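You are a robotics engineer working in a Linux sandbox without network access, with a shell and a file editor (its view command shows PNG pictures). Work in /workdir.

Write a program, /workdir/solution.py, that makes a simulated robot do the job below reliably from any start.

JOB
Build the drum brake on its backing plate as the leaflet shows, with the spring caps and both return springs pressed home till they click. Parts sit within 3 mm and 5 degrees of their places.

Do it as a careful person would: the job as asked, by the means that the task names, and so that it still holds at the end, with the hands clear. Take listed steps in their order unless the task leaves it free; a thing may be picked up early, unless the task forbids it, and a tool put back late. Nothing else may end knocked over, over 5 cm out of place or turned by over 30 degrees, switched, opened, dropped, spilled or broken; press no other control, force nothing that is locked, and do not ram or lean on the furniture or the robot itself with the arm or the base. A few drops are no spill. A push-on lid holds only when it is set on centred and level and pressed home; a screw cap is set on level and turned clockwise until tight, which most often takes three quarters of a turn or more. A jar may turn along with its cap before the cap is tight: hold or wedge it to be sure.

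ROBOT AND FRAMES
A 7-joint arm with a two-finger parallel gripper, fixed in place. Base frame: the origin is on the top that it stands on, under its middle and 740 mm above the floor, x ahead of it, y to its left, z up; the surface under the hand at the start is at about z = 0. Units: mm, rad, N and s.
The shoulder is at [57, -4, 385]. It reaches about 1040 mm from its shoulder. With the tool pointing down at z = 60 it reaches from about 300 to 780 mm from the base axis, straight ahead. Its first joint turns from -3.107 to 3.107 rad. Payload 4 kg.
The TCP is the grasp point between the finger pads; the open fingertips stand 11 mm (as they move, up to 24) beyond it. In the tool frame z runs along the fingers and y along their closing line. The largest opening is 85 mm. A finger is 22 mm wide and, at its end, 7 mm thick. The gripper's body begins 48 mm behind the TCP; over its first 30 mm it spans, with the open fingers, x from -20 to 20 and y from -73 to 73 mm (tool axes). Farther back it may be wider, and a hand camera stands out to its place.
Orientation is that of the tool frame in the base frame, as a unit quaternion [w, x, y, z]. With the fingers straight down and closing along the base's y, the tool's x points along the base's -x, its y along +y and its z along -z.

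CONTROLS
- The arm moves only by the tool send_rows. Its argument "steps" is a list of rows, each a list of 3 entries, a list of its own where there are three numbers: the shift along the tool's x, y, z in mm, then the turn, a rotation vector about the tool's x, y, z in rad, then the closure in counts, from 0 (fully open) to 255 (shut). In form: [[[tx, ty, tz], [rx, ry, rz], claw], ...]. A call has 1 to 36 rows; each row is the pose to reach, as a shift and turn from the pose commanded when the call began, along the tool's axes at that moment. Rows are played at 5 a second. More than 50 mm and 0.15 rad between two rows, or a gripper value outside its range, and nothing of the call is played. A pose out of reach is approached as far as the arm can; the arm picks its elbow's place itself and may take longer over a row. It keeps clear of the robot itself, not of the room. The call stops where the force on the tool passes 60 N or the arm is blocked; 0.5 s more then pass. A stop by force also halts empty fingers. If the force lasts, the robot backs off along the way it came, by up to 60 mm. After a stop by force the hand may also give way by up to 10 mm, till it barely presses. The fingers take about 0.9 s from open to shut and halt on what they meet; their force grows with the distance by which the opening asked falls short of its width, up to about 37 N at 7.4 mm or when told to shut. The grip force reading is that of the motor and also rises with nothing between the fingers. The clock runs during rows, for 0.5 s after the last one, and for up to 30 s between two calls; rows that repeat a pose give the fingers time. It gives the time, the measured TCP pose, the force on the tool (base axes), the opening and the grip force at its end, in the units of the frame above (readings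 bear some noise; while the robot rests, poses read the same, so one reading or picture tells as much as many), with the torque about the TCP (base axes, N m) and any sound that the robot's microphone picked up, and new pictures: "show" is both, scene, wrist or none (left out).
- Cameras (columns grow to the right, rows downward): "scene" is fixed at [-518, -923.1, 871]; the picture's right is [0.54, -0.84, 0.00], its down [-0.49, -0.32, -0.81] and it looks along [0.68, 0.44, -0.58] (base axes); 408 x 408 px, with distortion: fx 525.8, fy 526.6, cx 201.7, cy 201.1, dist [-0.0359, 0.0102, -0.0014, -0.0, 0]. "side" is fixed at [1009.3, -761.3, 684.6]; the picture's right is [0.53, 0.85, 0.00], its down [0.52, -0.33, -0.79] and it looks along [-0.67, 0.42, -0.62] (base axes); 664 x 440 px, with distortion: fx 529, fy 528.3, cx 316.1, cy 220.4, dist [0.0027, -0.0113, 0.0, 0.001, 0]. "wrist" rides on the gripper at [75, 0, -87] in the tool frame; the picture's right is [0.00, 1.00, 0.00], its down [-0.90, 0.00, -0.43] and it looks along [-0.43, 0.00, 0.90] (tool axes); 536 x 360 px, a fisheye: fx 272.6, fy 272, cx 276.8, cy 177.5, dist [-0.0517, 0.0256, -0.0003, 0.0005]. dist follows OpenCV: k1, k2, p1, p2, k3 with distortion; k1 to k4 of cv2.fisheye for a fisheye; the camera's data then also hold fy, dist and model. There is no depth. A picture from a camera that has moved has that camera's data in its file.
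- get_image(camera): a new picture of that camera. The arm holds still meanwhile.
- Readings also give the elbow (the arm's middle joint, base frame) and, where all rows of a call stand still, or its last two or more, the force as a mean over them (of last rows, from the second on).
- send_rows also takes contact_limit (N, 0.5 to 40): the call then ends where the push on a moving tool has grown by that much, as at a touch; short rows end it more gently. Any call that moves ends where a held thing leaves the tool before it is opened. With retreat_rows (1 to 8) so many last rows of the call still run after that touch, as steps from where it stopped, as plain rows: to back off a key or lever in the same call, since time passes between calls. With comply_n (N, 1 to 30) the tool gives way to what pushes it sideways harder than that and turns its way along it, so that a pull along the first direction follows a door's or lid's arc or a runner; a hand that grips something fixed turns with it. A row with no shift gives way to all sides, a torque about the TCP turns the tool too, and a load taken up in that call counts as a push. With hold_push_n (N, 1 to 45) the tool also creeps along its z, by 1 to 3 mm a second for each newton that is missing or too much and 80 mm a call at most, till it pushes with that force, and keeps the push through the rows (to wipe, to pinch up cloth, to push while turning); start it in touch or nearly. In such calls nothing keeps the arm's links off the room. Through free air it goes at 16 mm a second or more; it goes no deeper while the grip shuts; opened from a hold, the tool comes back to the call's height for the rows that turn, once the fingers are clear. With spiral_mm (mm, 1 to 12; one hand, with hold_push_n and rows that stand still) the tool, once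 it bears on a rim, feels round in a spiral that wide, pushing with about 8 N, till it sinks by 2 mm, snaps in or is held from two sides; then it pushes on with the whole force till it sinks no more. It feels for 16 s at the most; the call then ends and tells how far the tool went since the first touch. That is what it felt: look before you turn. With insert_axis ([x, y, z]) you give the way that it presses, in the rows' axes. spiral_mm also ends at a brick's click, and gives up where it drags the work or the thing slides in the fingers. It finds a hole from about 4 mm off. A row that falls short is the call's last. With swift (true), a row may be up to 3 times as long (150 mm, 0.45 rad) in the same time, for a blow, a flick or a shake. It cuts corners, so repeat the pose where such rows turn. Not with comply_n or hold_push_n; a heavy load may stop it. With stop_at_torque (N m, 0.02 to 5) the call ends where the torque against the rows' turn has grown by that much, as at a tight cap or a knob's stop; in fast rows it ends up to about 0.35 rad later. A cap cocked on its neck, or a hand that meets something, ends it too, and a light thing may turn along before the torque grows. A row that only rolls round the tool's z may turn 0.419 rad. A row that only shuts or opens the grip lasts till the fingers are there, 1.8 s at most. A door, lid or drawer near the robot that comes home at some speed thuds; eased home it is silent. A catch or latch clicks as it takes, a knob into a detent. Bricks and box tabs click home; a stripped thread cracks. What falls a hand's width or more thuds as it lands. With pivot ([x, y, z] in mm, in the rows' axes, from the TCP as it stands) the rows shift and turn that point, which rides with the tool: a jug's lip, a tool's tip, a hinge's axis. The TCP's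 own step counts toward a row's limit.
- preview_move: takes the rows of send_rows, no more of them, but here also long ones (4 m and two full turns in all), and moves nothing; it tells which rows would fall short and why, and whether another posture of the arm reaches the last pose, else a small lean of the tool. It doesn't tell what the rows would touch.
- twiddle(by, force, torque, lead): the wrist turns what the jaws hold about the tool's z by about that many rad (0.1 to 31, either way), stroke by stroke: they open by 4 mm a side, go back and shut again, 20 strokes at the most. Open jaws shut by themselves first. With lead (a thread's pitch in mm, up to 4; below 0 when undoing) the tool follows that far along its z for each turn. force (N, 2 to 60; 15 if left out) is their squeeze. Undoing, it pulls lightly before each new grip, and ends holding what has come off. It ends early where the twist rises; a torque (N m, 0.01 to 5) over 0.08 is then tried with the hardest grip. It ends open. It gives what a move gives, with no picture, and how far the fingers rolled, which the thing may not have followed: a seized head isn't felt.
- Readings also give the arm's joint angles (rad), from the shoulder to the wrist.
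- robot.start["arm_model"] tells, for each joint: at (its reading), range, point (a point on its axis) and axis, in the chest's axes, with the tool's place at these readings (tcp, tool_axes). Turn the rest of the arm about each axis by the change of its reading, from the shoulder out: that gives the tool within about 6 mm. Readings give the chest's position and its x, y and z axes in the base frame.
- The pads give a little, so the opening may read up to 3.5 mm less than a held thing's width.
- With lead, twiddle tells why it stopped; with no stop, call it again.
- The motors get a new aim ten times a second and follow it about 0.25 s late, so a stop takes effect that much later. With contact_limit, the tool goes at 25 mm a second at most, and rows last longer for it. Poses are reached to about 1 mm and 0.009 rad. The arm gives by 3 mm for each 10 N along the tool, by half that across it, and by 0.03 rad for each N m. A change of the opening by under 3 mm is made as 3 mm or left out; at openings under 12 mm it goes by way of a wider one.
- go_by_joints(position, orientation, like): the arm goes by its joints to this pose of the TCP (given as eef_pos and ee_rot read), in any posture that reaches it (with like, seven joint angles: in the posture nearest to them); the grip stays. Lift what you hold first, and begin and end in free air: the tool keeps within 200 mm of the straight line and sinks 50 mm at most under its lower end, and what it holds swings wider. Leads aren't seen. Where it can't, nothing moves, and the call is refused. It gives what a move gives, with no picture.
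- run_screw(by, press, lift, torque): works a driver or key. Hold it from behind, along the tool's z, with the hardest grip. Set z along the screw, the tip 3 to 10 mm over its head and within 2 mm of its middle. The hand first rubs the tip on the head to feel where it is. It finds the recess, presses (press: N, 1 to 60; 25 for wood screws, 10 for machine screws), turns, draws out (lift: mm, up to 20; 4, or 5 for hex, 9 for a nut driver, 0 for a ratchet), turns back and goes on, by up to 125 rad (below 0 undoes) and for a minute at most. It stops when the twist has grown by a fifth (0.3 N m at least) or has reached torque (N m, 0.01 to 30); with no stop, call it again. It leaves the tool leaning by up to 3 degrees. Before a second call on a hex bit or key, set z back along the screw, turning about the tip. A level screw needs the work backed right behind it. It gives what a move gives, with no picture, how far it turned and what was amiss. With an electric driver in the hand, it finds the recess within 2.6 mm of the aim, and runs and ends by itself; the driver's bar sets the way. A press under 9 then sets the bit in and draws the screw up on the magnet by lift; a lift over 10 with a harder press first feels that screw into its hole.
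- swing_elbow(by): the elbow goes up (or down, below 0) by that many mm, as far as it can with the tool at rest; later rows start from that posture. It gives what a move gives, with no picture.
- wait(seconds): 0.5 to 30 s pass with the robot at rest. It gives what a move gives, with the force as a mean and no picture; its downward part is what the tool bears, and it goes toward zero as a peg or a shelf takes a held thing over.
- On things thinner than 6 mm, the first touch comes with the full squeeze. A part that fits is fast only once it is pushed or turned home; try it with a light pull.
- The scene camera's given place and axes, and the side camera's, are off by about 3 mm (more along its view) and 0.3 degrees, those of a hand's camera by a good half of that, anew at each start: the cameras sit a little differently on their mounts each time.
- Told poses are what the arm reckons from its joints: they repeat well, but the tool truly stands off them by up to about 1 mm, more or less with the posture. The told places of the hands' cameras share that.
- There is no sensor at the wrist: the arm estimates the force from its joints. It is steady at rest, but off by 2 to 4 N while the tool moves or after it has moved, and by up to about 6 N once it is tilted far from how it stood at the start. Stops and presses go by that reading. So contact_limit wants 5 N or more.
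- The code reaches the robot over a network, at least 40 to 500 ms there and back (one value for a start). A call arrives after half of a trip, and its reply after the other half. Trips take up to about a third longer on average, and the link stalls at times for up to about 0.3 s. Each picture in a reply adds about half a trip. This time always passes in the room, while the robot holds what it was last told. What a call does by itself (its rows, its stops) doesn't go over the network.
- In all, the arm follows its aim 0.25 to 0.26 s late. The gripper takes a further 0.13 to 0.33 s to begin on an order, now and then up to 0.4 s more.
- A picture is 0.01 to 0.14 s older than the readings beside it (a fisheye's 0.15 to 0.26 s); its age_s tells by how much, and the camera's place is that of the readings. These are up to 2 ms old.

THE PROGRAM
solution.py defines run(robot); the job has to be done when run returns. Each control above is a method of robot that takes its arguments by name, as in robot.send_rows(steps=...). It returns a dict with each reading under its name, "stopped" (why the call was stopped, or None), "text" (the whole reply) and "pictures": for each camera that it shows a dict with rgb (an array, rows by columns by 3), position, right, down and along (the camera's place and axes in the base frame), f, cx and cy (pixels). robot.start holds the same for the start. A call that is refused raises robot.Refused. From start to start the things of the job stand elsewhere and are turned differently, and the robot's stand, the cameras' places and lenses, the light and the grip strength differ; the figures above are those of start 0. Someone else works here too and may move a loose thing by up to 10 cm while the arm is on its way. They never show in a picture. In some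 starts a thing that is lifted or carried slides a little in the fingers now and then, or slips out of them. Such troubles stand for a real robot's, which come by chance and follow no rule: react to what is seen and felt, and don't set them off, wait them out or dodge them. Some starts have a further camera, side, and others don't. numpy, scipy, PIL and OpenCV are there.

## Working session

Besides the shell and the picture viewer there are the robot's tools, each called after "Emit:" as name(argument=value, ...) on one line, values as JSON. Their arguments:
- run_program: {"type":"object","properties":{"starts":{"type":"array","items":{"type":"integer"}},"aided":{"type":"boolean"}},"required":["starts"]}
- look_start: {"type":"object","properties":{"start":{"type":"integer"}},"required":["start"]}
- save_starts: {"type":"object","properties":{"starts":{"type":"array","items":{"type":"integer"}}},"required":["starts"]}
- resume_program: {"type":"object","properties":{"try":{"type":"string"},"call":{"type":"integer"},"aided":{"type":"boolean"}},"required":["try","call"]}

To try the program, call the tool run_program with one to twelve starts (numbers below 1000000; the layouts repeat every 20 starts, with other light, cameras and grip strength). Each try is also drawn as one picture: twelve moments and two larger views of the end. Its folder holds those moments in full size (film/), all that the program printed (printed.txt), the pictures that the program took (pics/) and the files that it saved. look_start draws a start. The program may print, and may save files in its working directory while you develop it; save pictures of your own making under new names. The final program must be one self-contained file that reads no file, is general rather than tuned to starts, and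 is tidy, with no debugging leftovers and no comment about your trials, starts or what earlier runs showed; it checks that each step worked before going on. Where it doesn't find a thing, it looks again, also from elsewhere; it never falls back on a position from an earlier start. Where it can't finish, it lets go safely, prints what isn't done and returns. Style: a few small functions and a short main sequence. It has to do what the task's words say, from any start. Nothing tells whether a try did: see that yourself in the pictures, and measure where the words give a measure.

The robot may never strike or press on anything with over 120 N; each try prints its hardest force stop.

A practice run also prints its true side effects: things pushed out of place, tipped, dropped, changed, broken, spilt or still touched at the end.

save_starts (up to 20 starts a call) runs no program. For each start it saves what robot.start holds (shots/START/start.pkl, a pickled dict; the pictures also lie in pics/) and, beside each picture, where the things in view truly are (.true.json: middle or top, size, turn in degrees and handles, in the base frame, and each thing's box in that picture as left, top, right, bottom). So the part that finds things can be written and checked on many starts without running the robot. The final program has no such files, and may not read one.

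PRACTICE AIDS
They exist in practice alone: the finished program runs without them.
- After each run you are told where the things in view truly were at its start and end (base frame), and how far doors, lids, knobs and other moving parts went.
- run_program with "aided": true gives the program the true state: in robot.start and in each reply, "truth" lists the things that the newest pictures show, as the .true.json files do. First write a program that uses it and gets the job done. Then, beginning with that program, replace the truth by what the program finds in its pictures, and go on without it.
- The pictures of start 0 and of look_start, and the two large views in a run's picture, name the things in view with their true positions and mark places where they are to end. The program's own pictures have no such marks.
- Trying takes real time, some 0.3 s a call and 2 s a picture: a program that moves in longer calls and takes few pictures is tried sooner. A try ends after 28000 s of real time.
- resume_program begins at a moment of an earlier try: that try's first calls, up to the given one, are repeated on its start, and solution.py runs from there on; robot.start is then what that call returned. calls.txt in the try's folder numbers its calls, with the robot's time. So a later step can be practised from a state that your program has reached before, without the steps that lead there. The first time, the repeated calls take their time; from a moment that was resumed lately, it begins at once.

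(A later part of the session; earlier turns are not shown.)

View /workdir/pics/a1.png

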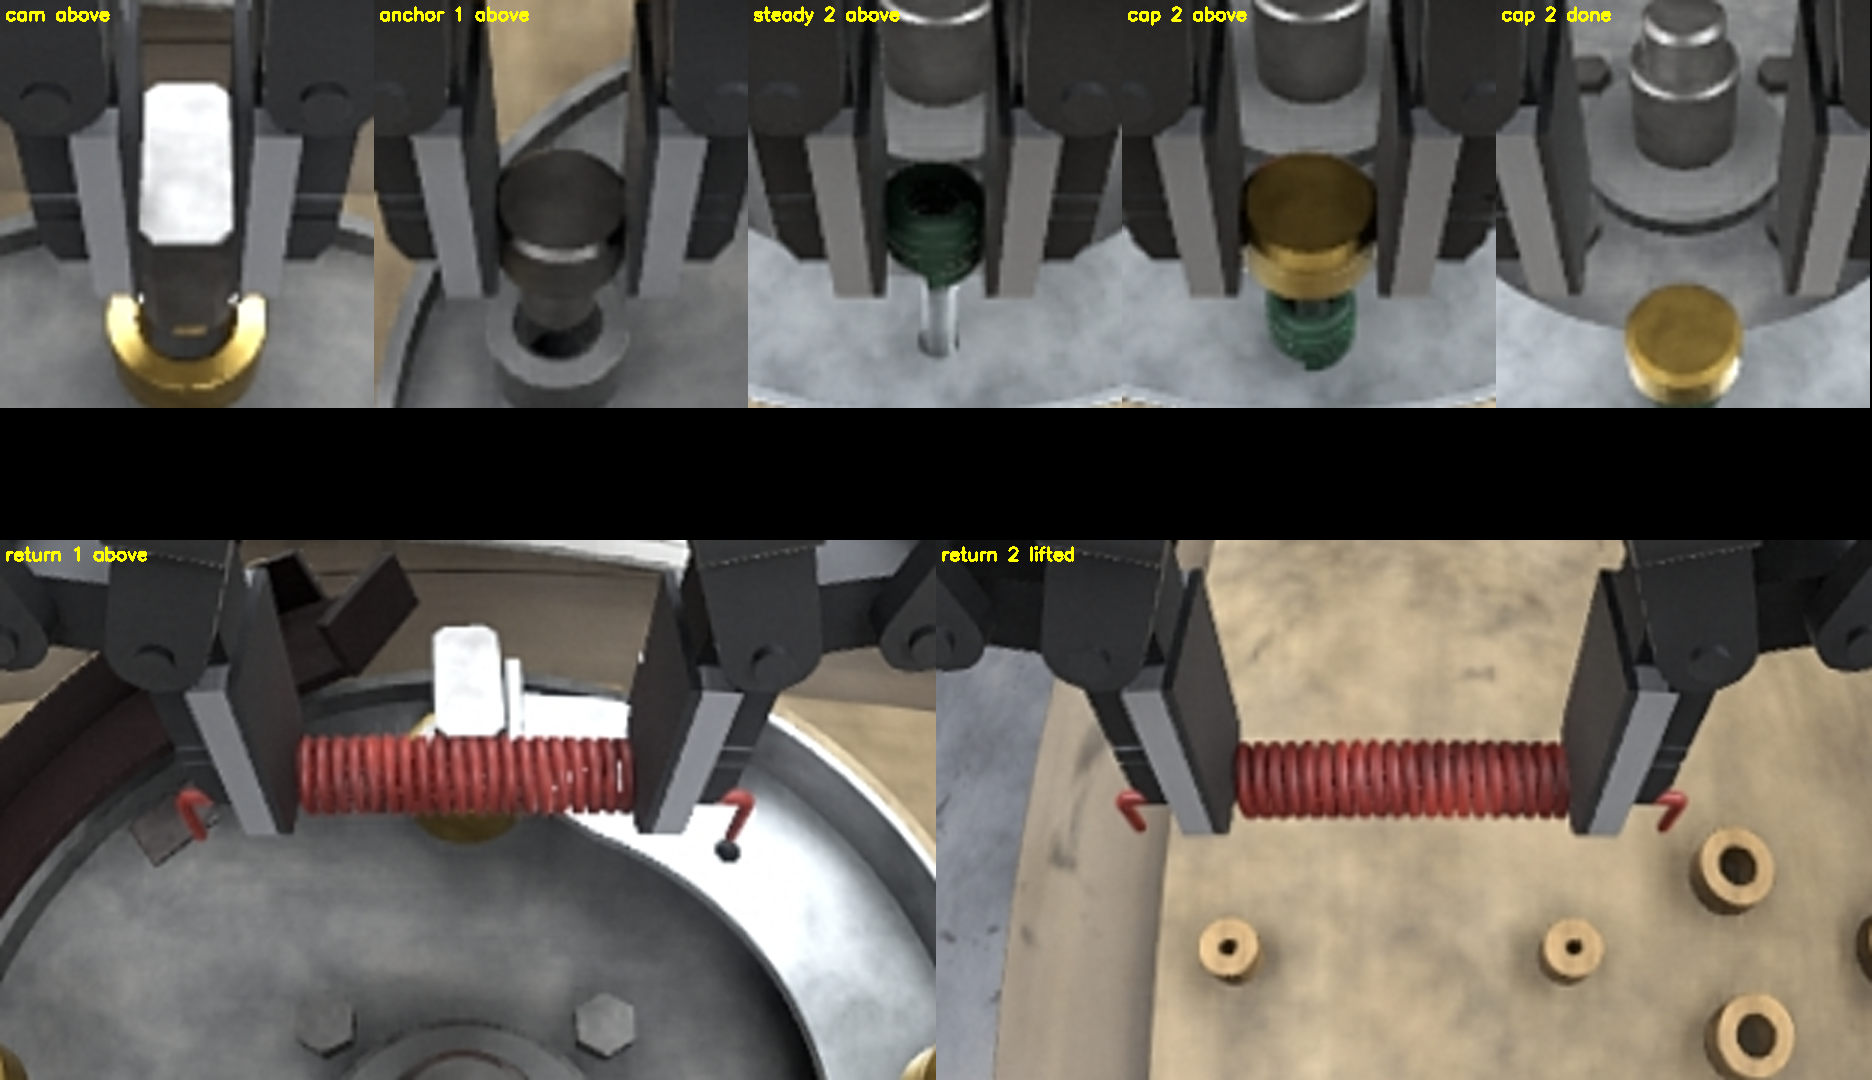

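```bash
cd /workdir; ls; ls dev runs; cat dev/base.py; cat dev/e4.py
```

```text
dev
pics
runs
shots
solution.py
start0
dev:
ba.py
base.py
e1.py
e2.py
e3.py
e4.py
e9.pkl
f1.py
f2.py
f3.py
geo.py
log6.pkl
mont.py
survey.pkl

runs:
002_start0
003_start9
004_start9
005_start9
006_start9
import numpy as np, cv2, pickle
from scipy.spatial.transform import Rotation as Rot
np.set_printoptions(precision=2, suppress=True, linewidth=150)

def rot_of(q):
    return Rot.from_quat([q[1], q[2], q[3], q[0]]).as_matrix()

def down(yaw, pitch=0.0):
    c, s = np.cos(yaw), np.sin(yaw)
    R = np.array([[c, s, 0], [s, -c, 0], [0, 0, -1.0]])
    return R @ Rot.from_rotvec([0, pitch, 0]).as_matrix()
def claw_of(gap): return int(np.clip(round((85.2-gap)/0.335), 0, 255)) if gap > 0 else 255
def tip_of(gap): return np.sqrt(57.5**2 - (gap/2-5.7)**2) - 33
LOG = []
class Arm:
    def __init__(s, robot):
        s.r = robot; s.claw = 0; s.ap = np.zeros(3); s.aR = np.eye(3); s.note(robot.start, 1)
    def note(s, r, trust):
        s.last = r; s.p = np.array(r['eef_pos'], float); s.R = rot_of(r['ee_rot'])
        s.ap = s.ap + trust*(s.p - s.ap)
        s.aR = Rot.from_rotvec(trust*Rot.from_matrix(s.R @ s.aR.T).as_rotvec()).as_matrix() @ s.aR
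    def move(s, p=None, R=None, gap=None, step=40, hold=0, tag=None, trust=0.2, **kw):
        p0, R0 = s.ap, s.aR
        p = p0 if p is None else np.array(p, float); R = R0 if R is None else R
        if gap is not None: s.claw = claw_of(gap)
        d = R0.T @ (p - p0); w = Rot.from_matrix(R0.T @ R).as_rotvec()
        n = int(min(36-hold, max(1, np.ceil(np.linalg.norm(d) / step), np.ceil(np.linalg.norm(w) / 0.14))))
        rows = [[(d * k / n).tolist(), (w * k / n).tolist(), s.claw] for k in range(1, n + 1)]
        rows += [rows[-1]] * hold
        if tag: kw['show'] = 'wrist'
        r = s.r.send_rows(steps=rows, **kw)
        s.ap, s.aR = p, R
        s.note(r, 1 if r['stopped'] or 'hold_push_n' in kw else trust)
        if tag: LOG.append((tag, r))
        return r
    def joints(s, p, R):
        x,y,z,w = Rot.from_matrix(R).as_quat(); az = np.arctan2(p[1], p[0]-60)
        q7 = (np.arctan2(R[1,0], R[0,0]) - az + np.pi) % (2*np.pi) - np.pi
        s.note(s.r.go_by_joints(position=list(map(float,p)), orientation=[w,x,y,z], like=[az, .7, 0, 1.7, 0, .8, q7]), 1)
    def say(s, t):
        r = s.last; extra = {k: v for k, v in r.items() if k not in ('text','pictures','time','eef_pos','ee_rot','contact_force','torque','finger_gap','gripper_force','joint angles','elbow','chest position','chest axes','stopped','truth',"joints allow a turn about the tool's z of",'mean force')}
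        print('%-12s'%t, r['time'], s.p, 'F', r['contact_force'], 'gap', r['finger_gap'], r['gripper_force'], r['stopped'], extra)
def run(robot):
    a = Arm(robot); Z = np.array([0,0,1.]); C = np.array([370.3, -344.95, 0])
    def job(name, xy, tipz, width, yaw, to, rise, entry, yaw2=None, pitch=0, press=0, margin=12):
        R = down(np.radians(yaw), pitch); R2 = down(np.radians(yaw if yaw2 is None else yaw2), pitch)
        back = lambda R: -R[:,2]*(tip_of(width)-4) + 4*Z
        g = np.array([*xy, tipz]) + back(R); t = C + [*to, tipz + rise] + back(R2)
        print('=====', name)
        a.move(gap=width+margin)
        a.joints(g + 90*Z, R); a.move(g + 60*Z, R, hold=1, tag=name+' hover'); print(a.last['joint angles'])
        a.move(g, R, step=15, hold=1, tag=name+' at'); a.say('at')
        a.move(gap=0, hold=3, tag=name+' grip'); a.say('grip')
        a.move(g + 25*Z, step=5); a.move(g + 95*Z, hold=1, tag=name+' lifted'); a.say('lifted')
        a.move(t + 70*Z, R2); a.move(t + (entry+4)*Z, R2, step=15, hold=2, tag=name+' above'); a.say('above')
        a.move(t - 4*Z, step=1, contact_limit=8, tag=name+' touch'); a.say('touch'); print('   left', a.p - t)
        if a.p[2] - t[2] > 2.5 and not press:
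            a.move(hold=3, hold_push_n=12, spiral_mm=3, tag=name+' spiral'); a.say('spiral'); print('   left', a.p - t); print(a.last['text'][-400:])
        if press:
            a.move(hold=12, hold_push_n=press, tag=name+' press'); a.say('press'); print('   left', a.p - t); print(a.last['text'][-400:])
            a.move(a.ap + a.last['contact_force'][2]*0.27*Z, hold=1); a.say('ease')
        a.move(gap=width+7, hold=3); a.say('open')
        a.move(a.ap + 60*Z, step=15, hold=1, tag=name+' done'); a.move(a.ap + 30*Z)
        print('   truth', [(t['name'], t['centre'], t['yaw'], t['tilt'], t['foot_top_z']) for t in a.last.get('truth', []) or LOG[-1][1]['truth'] if 'yaw' in t and np.hypot(t['centre'][0]-370, t['centre'][1]+345) < 100 and name.split()[0] in t['name']])
    try:
        job('cam', (675.2,-259.9), 29, 12, -90, (0,78), 25, 11)
        job('leading', (232.3-81,-355.1), 19, 38, -90, (-81,0), 24, 26)
        job('trailing', (508.4+81,-354.85), 19, 38, -90, (81,0), 24, 26)
        job('anchor 1', (650.2,-319.9), 29.5, 19, 0, (-18,-76), 24.5, 16)
        job('anchor 2', (702.2,-319.9), 29.5, 19, 0, (18,-76), 24.5, 16)
        job('steady 1', (90.3,-260), 15, 15, 0, (-75,0), 40.5, 23)
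        job('steady 2', (38.3,-260), 15, 15, 0, (75,0), 40.5, 23)
        job('cap 1', (90.3,-317), 13.5, 20, 0, (-75,0), 55, 10, press=25)
        job('cap 2', (38.3,-317), 13.5, 20, 0, (75,0), 55, 10, press=25)
        job('return 1', (65.3,-422), 27.5, 54, 0, (0,54), 28.5, 11, yaw2=-90, press=25, margin=10)
        job('return 2', (675.2,-422), 28.2, 54, 0, (0,-54), 28.5, 11, yaw2=-90, pitch=0.14, press=25, margin=10)
        a.move([370,-345,170], down(-np.pi/2), gap=85, hold=2, tag='end')
    finally:
        pickle.dump(LOG, open('log.pkl', 'wb'))
```

```bash
cd /workdir; cat dev/geo.py; cat dev/ba.py; cat dev/f1.py; ls shots/0 shots/0/pics; cat shots/0/pics/*scene.true.json | head -80
```

```text
import numpy as np, cv2, pickle
from scipy.spatial.transform import Rotation as Rot
def rot_of(q): return Rot.from_quat([q[1], q[2], q[3], q[0]]).as_matrix()
def project(pic, P):
    A = np.array([pic['right'], pic['down'], pic['along']], float)
    c = (np.asarray(P, float) - pic['position']) @ A.T
    k = pic['dist']
    if pic['model'] == 'fisheye':
        r = np.hypot(c[..., 0], c[..., 1]) + 1e-9; t = np.arctan2(r, c[..., 2]); t2 = t*t
        s = t*(1 + t2*(k[0] + t2*(k[1] + t2*(k[2] + t2*k[3]))))/r
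        x, y = c[..., 0]*s, c[..., 1]*s
    else:
        a, b = c[..., 0]/c[..., 2], c[..., 1]/c[..., 2]; r2 = a*a + b*b
        s = 1 + r2*(k[0] + r2*(k[1] + r2*k[4]))
        x = a*s + 2*k[2]*a*b + k[3]*(r2 + 2*a*a); y = b*s + k[2]*(r2 + 2*b*b) + 2*k[3]*a*b
    return np.stack([pic['cx'] + pic['f']*x, pic['cy'] + pic['fy']*y], -1)
def ortho(pic, c, z, half, res):
    n = int(half/res); g = np.arange(-n, n+1)*res
    X, Y = np.meshgrid(c[0]+g, c[1]-g)
    uv = project(pic, np.stack([X, Y, np.full_like(X, z)], -1)).astype(np.float32)
    return cv2.remap(pic['rgb'], uv[..., 0], uv[..., 1], cv2.INTER_CUBIC)
def tile(ims, cols):
    h=max(i.shape[0] for i in ims); w=max(i.shape[1] for i in ims)
    ims=[cv2.copyMakeBorder(i,0,h-i.shape[0],0,w-i.shape[1],0) for i in ims]
    while len(ims)%cols: ims.append(np.zeros_like(ims[0]))
    return np.vstack([np.hstack(ims[i:i+cols]) for i in range(0,len(ims),cols)])
def save(f, rgb): cv2.imwrite(f, np.ascontiguousarray(rgb[..., ::-1]))
def crop(pic, P, half, s, rot=True):
    u, v = np.round(project(pic, P)).astype(int)
    im = cv2.getRectSubPix(pic['rgb'], (2*half[0]+1, 2*half[1]+1), (float(u), float(v)))
    im = cv2.resize(im, None, fx=s, fy=s, interpolation=cv2.INTER_CUBIC)
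    return im[::-1, ::-1].copy() if rot else im
def gridded(pic, c, z, half, res, step=10, gain=1.0):
    im = np.clip(ortho(pic, c, z, half, res)*float(gain),0,255).astype(np.uint8); n = int(half/res)
    o = im.copy()
    for g in np.arange(-(half//step)*step, half+1, step):
        k = int(round(n + g/res))
        cv2.line(o, (k, 0), (k, 2*n), (0, 255, 255), 1); cv2.line(o, (0, k), (2*n, k), (0, 255, 255), 1)
    im = cv2.addWeighted(im, .75, o, .25, 0)
    for g in np.arange(-(half//step)*step, half+1, step):
        k = int(round(n + g/res))
        cv2.putText(im, '%d' % g, (k-8, 10), 0, .35, (255, 255, 0)); cv2.putText(im, '%d' % -g, (0, k+3), 0, .35, (255, 255, 0))
    return im
def vplane(pic, c, z0, z1, half, res, d=None, gain=1.0):
    c=np.array([c[0],c[1],0.]); 
    if d is None:
        v=c[:2]-pic['position'][:2]; d=np.array([v[1],-v[0],0]); d/=np.linalg.norm(d)
    xs=np.arange(-half,half+1e-6,res); zs=np.arange(z1,z0-1e-6,-res); X,Z=np.meshgrid(xs,zs)
    P=c+X[...,None]*np.array(d)+Z[...,None]*[0,0,1]
    uv=project(pic,P).astype(np.float32); im=cv2.remap(pic['rgb'],uv[...,0],uv[...,1],cv2.INTER_CUBIC)
    im=np.clip(im*float(gain),0,255).astype(np.uint8); o=im.copy()
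    for x in np.arange(-(half//5)*5,half+1,5):
        k=int(round((x+half)/res)); cv2.line(o,(k,0),(k,9999),(0,255,255))
    for z in np.arange(np.ceil(z0/5)*5,z1+1,5):
        k=int(round((z1-z)/res)); cv2.line(o,(0,k),(9999,k),(0,255,255))
    im=cv2.addWeighted(im,.75,o,.25,0)
    for x in np.arange(-(half//5)*5,half+1,5): cv2.putText(im,'%d'%x,(int((x+half)/res)-8,10),0,.35,(255,255,0))
    for z in np.arange(np.ceil(z0/5)*5,z1+1,5): cv2.putText(im,'%d'%z,(0,int((z1-z)/res)+3),0,.35,(255,255,0))
    return im
import sys; sys.path.insert(0,'dev')
from geo import *
from scipy.optimize import least_squares
from scipy.ndimage import map_coordinates, gaussian_filter1d
def corrected(pic, e):
    A = np.array([pic['right'], pic['down'], pic['along']], float)
    U,_,V=np.linalg.svd(A); A=U@V
    q = dict(pic); q['position'] = pic['position'] + A.T @ e[:3]
    B = Rot.from_rotvec(e[3:]*1e-3).as_matrix().T @ A
    q['right'], q['down'], q['along'] = B
    return q
def circ(c, r, n=36, a0=0, a1=360):
    a = np.radians(a0 + (np.arange(n)+.5)*(a1-a0)/n); N = np.stack([np.cos(a), np.sin(a), 0*a], 1)
    return np.array(c) + r*N, np.stack([-N[:,1], N[:,0], 0*a], 1)
def line(p, q, n=8):
    p=np.array(p,float);q=np.array(q,float); t=(np.arange(n)+.5)/n
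    return p+t[:,None]*(q-p), np.tile((q-p)/np.linalg.norm(q-p),(n,1))
fm = np.zeros((360,536),np.uint8)
cv2.fillPoly(fm,[np.array([[0,360],[50,290],[130,250],[165,205],[195,205],[197,250],[180,310],[185,345],[372,345],[372,310],[358,250],[360,205],[392,205],[425,250],[536,290],[536,360]])],1)
def measure(pic, P, T, reach):
    u = project(pic, P); t = project(pic, P + .1*T) - u; t /= np.linalg.norm(t,axis=1)[:,None]
    n = np.stack([-t[:,1], t[:,0]], 1); s = np.arange(-reach-1, reach+1.01, .25)
    im = pic['rgb'].astype(np.float32); prof=0
    for k in (-1,0,1):
        q = (u[:,None] + s[None,:,None]*n[:,None] + k*t[:,None]).astype(np.float32)
        prof = prof + cv2.remap(im, q[...,0], q[...,1], cv2.INTER_CUBIC)/3
    g = np.linalg.norm(gaussian_filter1d(prof, 2, axis=1, order=1), axis=2)*4
    gg = g*np.exp(-.5*(s/reach)**2); gg[:, :4]=0; gg[:,-4:]=0
    pk=(g[:,1:-1]>=g[:,:-2])&(g[:,1:-1]>=g[:,2:]); gg[:,1:-1]*=pk
    i = np.clip(gg.argmax(1),1,len(s)-2); j=np.arange(len(u))
    a,b,c=g[j,i-1],g[j,i],g[j,i+1]
    d = s[i] + .25*np.clip(.5*(a-c)/(a-2*b+c-1e-9),-1,1)
    ui=np.round(u).astype(int); ok=(ui[:,0]>20)&(ui[:,0]<516)&(ui[:,1]>4)&(ui[:,1]<355)
    ok[ok]&=fm[ui[ok,1],ui[ok,0]]==0
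    return u + d[:,None]*n, n, ok&(gg[j,i]>0)&(b>6)
def bundle(pics, model, par, e0, free_cam=True, reaches=(5,3,2,1.5,1.5), fixed=()):
    names=[k for k in par if k not in fixed]; x=np.r_[e0,[par[k] for k in names],np.zeros(6*len(pics))]; m=len(names)
    def unpack(x): return x[:6] if free_cam else np.array(e0), {**par, **dict(zip(names,x[6:6+m]))}, x[6+m:].reshape(-1,6)
    def geo(p):
        M=model(p); return np.vstack([a for a,b in M.values()]), np.vstack([b for a,b in M.values()]), np.concatenate([[k]*len(a) for k,(a,b) in M.items()])
    x0=x.copy()
    for reach in reaches:
        e,p,d=unpack(x); P,T,lab=geo(p)
        ms=[measure(corrected(pic,e+d[i]),P,T,reach) for i,pic in enumerate(pics)]
        def res(x):
            e,p,d=unpack(x); P,T,_=geo(p)
            r=[(((project(corrected(pic,e+d[i]),P)-u)*n).sum(1))[ok]/.3 for i,(pic,(u,n,ok)) in enumerate(zip(pics,ms))]
            return np.concatenate(r+[(d/np.array([.2,.2,.2,1,1,1])).ravel(), x[:6]/np.array([2,2,2,3,3,3]), (x[6:6+m]-x0[6:6+m])/5])
        x=least_squares(res,x,loss='cauchy',f_scale=1.5,max_nfev=15).x
    e,p,d=unpack(x); P,T,lab=geo(p)
    for k in dict.fromkeys(lab):
        r=np.concatenate([(((project(corrected(pic,e+d[i]),P)-u)*n).sum(1))[ok&(lab==k)] for i,(pic,(u,n,ok)) in enumerate(zip(pics,ms))])
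        if len(r): print('   %-10s n %4d mad %.2f'%(k,len(r),np.median(abs(r))))
    print('cam',np.round(e,2)); print({k:round(float(v),2) for k,v in p.items()}); print(np.round(d,2))
    return e,p,[corrected(pic,e+d[i]) for i,pic in enumerate(pics)],P
def overlay(pic,P,c,half,s):
    u0=np.round(project(pic,c)); im=cv2.getRectSubPix(pic['rgb'],(2*half[0]+1,2*half[1]+1),(float(u0[0]),float(u0[1])))
    im=cv2.resize(im,None,fx=s,fy=s,interpolation=cv2.INTER_CUBIC)
    for u in (project(pic,P)-u0+half+.5)*s-.5: cv2.circle(im,(int(u[0]*16),int(u[1]*16)),16,(255,0,255),-1,cv2.LINE_AA,4)
    return im[::-1,::-1].copy()
from ba import *
L=pickle.load(open('dev/survey.pkl','rb')); W=lambda i:L[i][1]['pictures']['wrist']
def model(p):
    c=np.array([p['x'],p['y'],0]); o=lambda x,y,z:c+Rot.from_euler('z',p['a']*1e-3).apply([x,y,z])
    return dict(rim=circ(o(0,0,p['zr']),p['ro'],90),rimi=circ(o(0,0,p['zr']),p['ri'],90),
      bush=circ(o(0,p['by'],p['bz']),p['bro']),bushi=circ(o(0,p['by'],p['bz']-p['bch']),p['bri']),
      bl=circ(o(-p['ax'],p['ay'],p['az']),p['aro']),br=circ(o(p['ax'],p['ay'],p['az']),p['aro']),
      bli=circ(o(-p['ax'],p['ay'],p['azi']),p['ari']),bri=circ(o(p['ax'],p['ay'],p['azi']),p['ari']),
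      hub=circ(o(0,0,p['hz']),p['hr']),fl=circ(o(0,0,p['fz']),p['fr']),
      pl=circ(o(-p['px'],p['py'],p['pz']),p['pr'],20),pr=circ(o(p['px'],p['py'],p['pz']),p['pr'],20))
par=dict(x=370,y=-345,a=0,zr=39,ro=108,ri=105,by=76,bz=49,bro=13,bri=8,bch=0.5,ax=18,ay=-76,az=49,aro=12,azi=48,ari=6.5,hz=82,hr=7.5,fz=41,fr=25,px=76,py=0,pz=36,pr=5.5)
pics=[W(i) for i in range(9)]
e,p,cp,P=bundle(pics,model,par,np.zeros(6),reaches=(6,5,4,3,2,1.5,1.5))
pickle.dump(e,open('dev/e9.pkl','wb'))
save('pics/a1.png',tile([overlay(cp[0],P,[370,-345,45],np.array([140,140]),3),overlay(cp[8],P,[370,-365,45],np.array([160,140]),3)],2))
shots/0:
pics
start.pkl

shots/0/pics:
000_scene.json
000_scene.png
000_scene.true.json
000_side.json
000_side.png
000_side.true.json
000_wrist.json
000_wrist.png
000_wrist.true.json
{"time_s": 0.0, "things": [{"name": "brake cam", "centre": [675.0, -260.0, 30.0], "size": [22.0, 26.0, 37.0], "yaw": 0.0, "tilt": 0, "foot_top_z": [12.0, 49.0], "box": [225, 154, 234, 165]}, {"name": "leading brakeshoe", "centre": [179.0, -352.0, 27.0], "size": [95.0, 183.0, 30.0], "yaw": 0.0, "tilt": 0, "foot_top_z": [12.0, 42.0], "box": [127, 241, 198, 291]}, {"name": "anchor pin", "centre": [650.0, -320.0, 26.0], "size": [19.0, 19.0, 28.0], "yaw": 0.0, "tilt": 0, "foot_top_z": [12.0, 40.0], "box": [240, 167, 246, 174]}, {"name": "steady spring", "centre": [90.0, -260.0, 20.0], "size": [15.0, 15.0, 16.0], "yaw": 0.0, "tilt": 0, "foot_top_z": [12.0, 28.0], "box": [97, 274, 103, 282]}, {"name": "trailing brakeshoe", "centre": [561.0, -352.0, 27.0], "size": [95.0, 183.0, 30.0], "yaw": 0.0, "tilt": 0, "foot_top_z": [12.0, 42.0], "box": [203, 175, 264, 209]}, {"name": "anchor pin", "centre": [702.0, -320.0, 26.0], "size": [19.0, 19.0, 28.0], "yaw": 0.0, "tilt": 0, "foot_top_z": [12.0,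 40.0], "box": [248, 159, 254, 167]}, {"name": "steady spring", "centre": [38.0, -260.0, 20.0], "size": [15.0, 15.0, 16.0], "yaw": 0.0, "tilt": 0, "foot_top_z": [12.0, 28.0], "box": [80, 288, 88, 296]}, {"name": "spring cap", "centre": [90.0, -317.0, 17.0], "size": [20.0, 20.0, 10.0], "yaw": 0.0, "tilt": 0, "foot_top_z": [12.0, 22.0], "box": [115, 285, 124, 294]}, {"name": "return spring", "centre": [65.0, -422.0, 25.0], "size": [99.0, 13.0, 24.0], "yaw": 90.0, "tilt": 0, "foot_top_z": [13.0, 37.0], "box": [131, 304, 169, 324]}, {"name": "spring cap", "centre": [38.0, -317.0, 17.0], "size": [20.0, 20.0, 10.0], "yaw": 0.0, "tilt": 0, "foot_top_z": [12.0, 22.0], "box": [99, 299, 109, 309]}, {"name": "return spring", "centre": [675.0, -422.0, 25.0], "size": [99.0, 13.0, 24.0], "yaw": 90.0, "tilt": 0, "foot_top_z": [13.0, 37.0], "box": [263, 173, 293, 185]}, {"name": "brake leaflet", "centre": [473.0, -51.0, 133.0], "size": [420.0, 193.0, 265.0], "yaw": 0.0, "tilt": 0, "foot_top_z": [0.0, 265.0], "box": [55, 68, 199, 228]}, {"name": "blue shorts", "centre": [874.0, -155.0, 33.0], "corners": [[839.0, -276.0, 1.0], [995.0, -129.0, 1.0], [889.0, -20.0, 7.0], [756.0, -93.0, 10.0]], "top_z": 123.0, "own_corners": [[926.0, -163.0, 1.0], [921.0, -46.0, 1.0], [813.0, -32.0, 3.0], [786.0, -181.0, 3.0]], "lies_open": 0.18, "neck": [858.0, -76.0, 1.0], "box": [189, 102, 265, 148]}]}
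```

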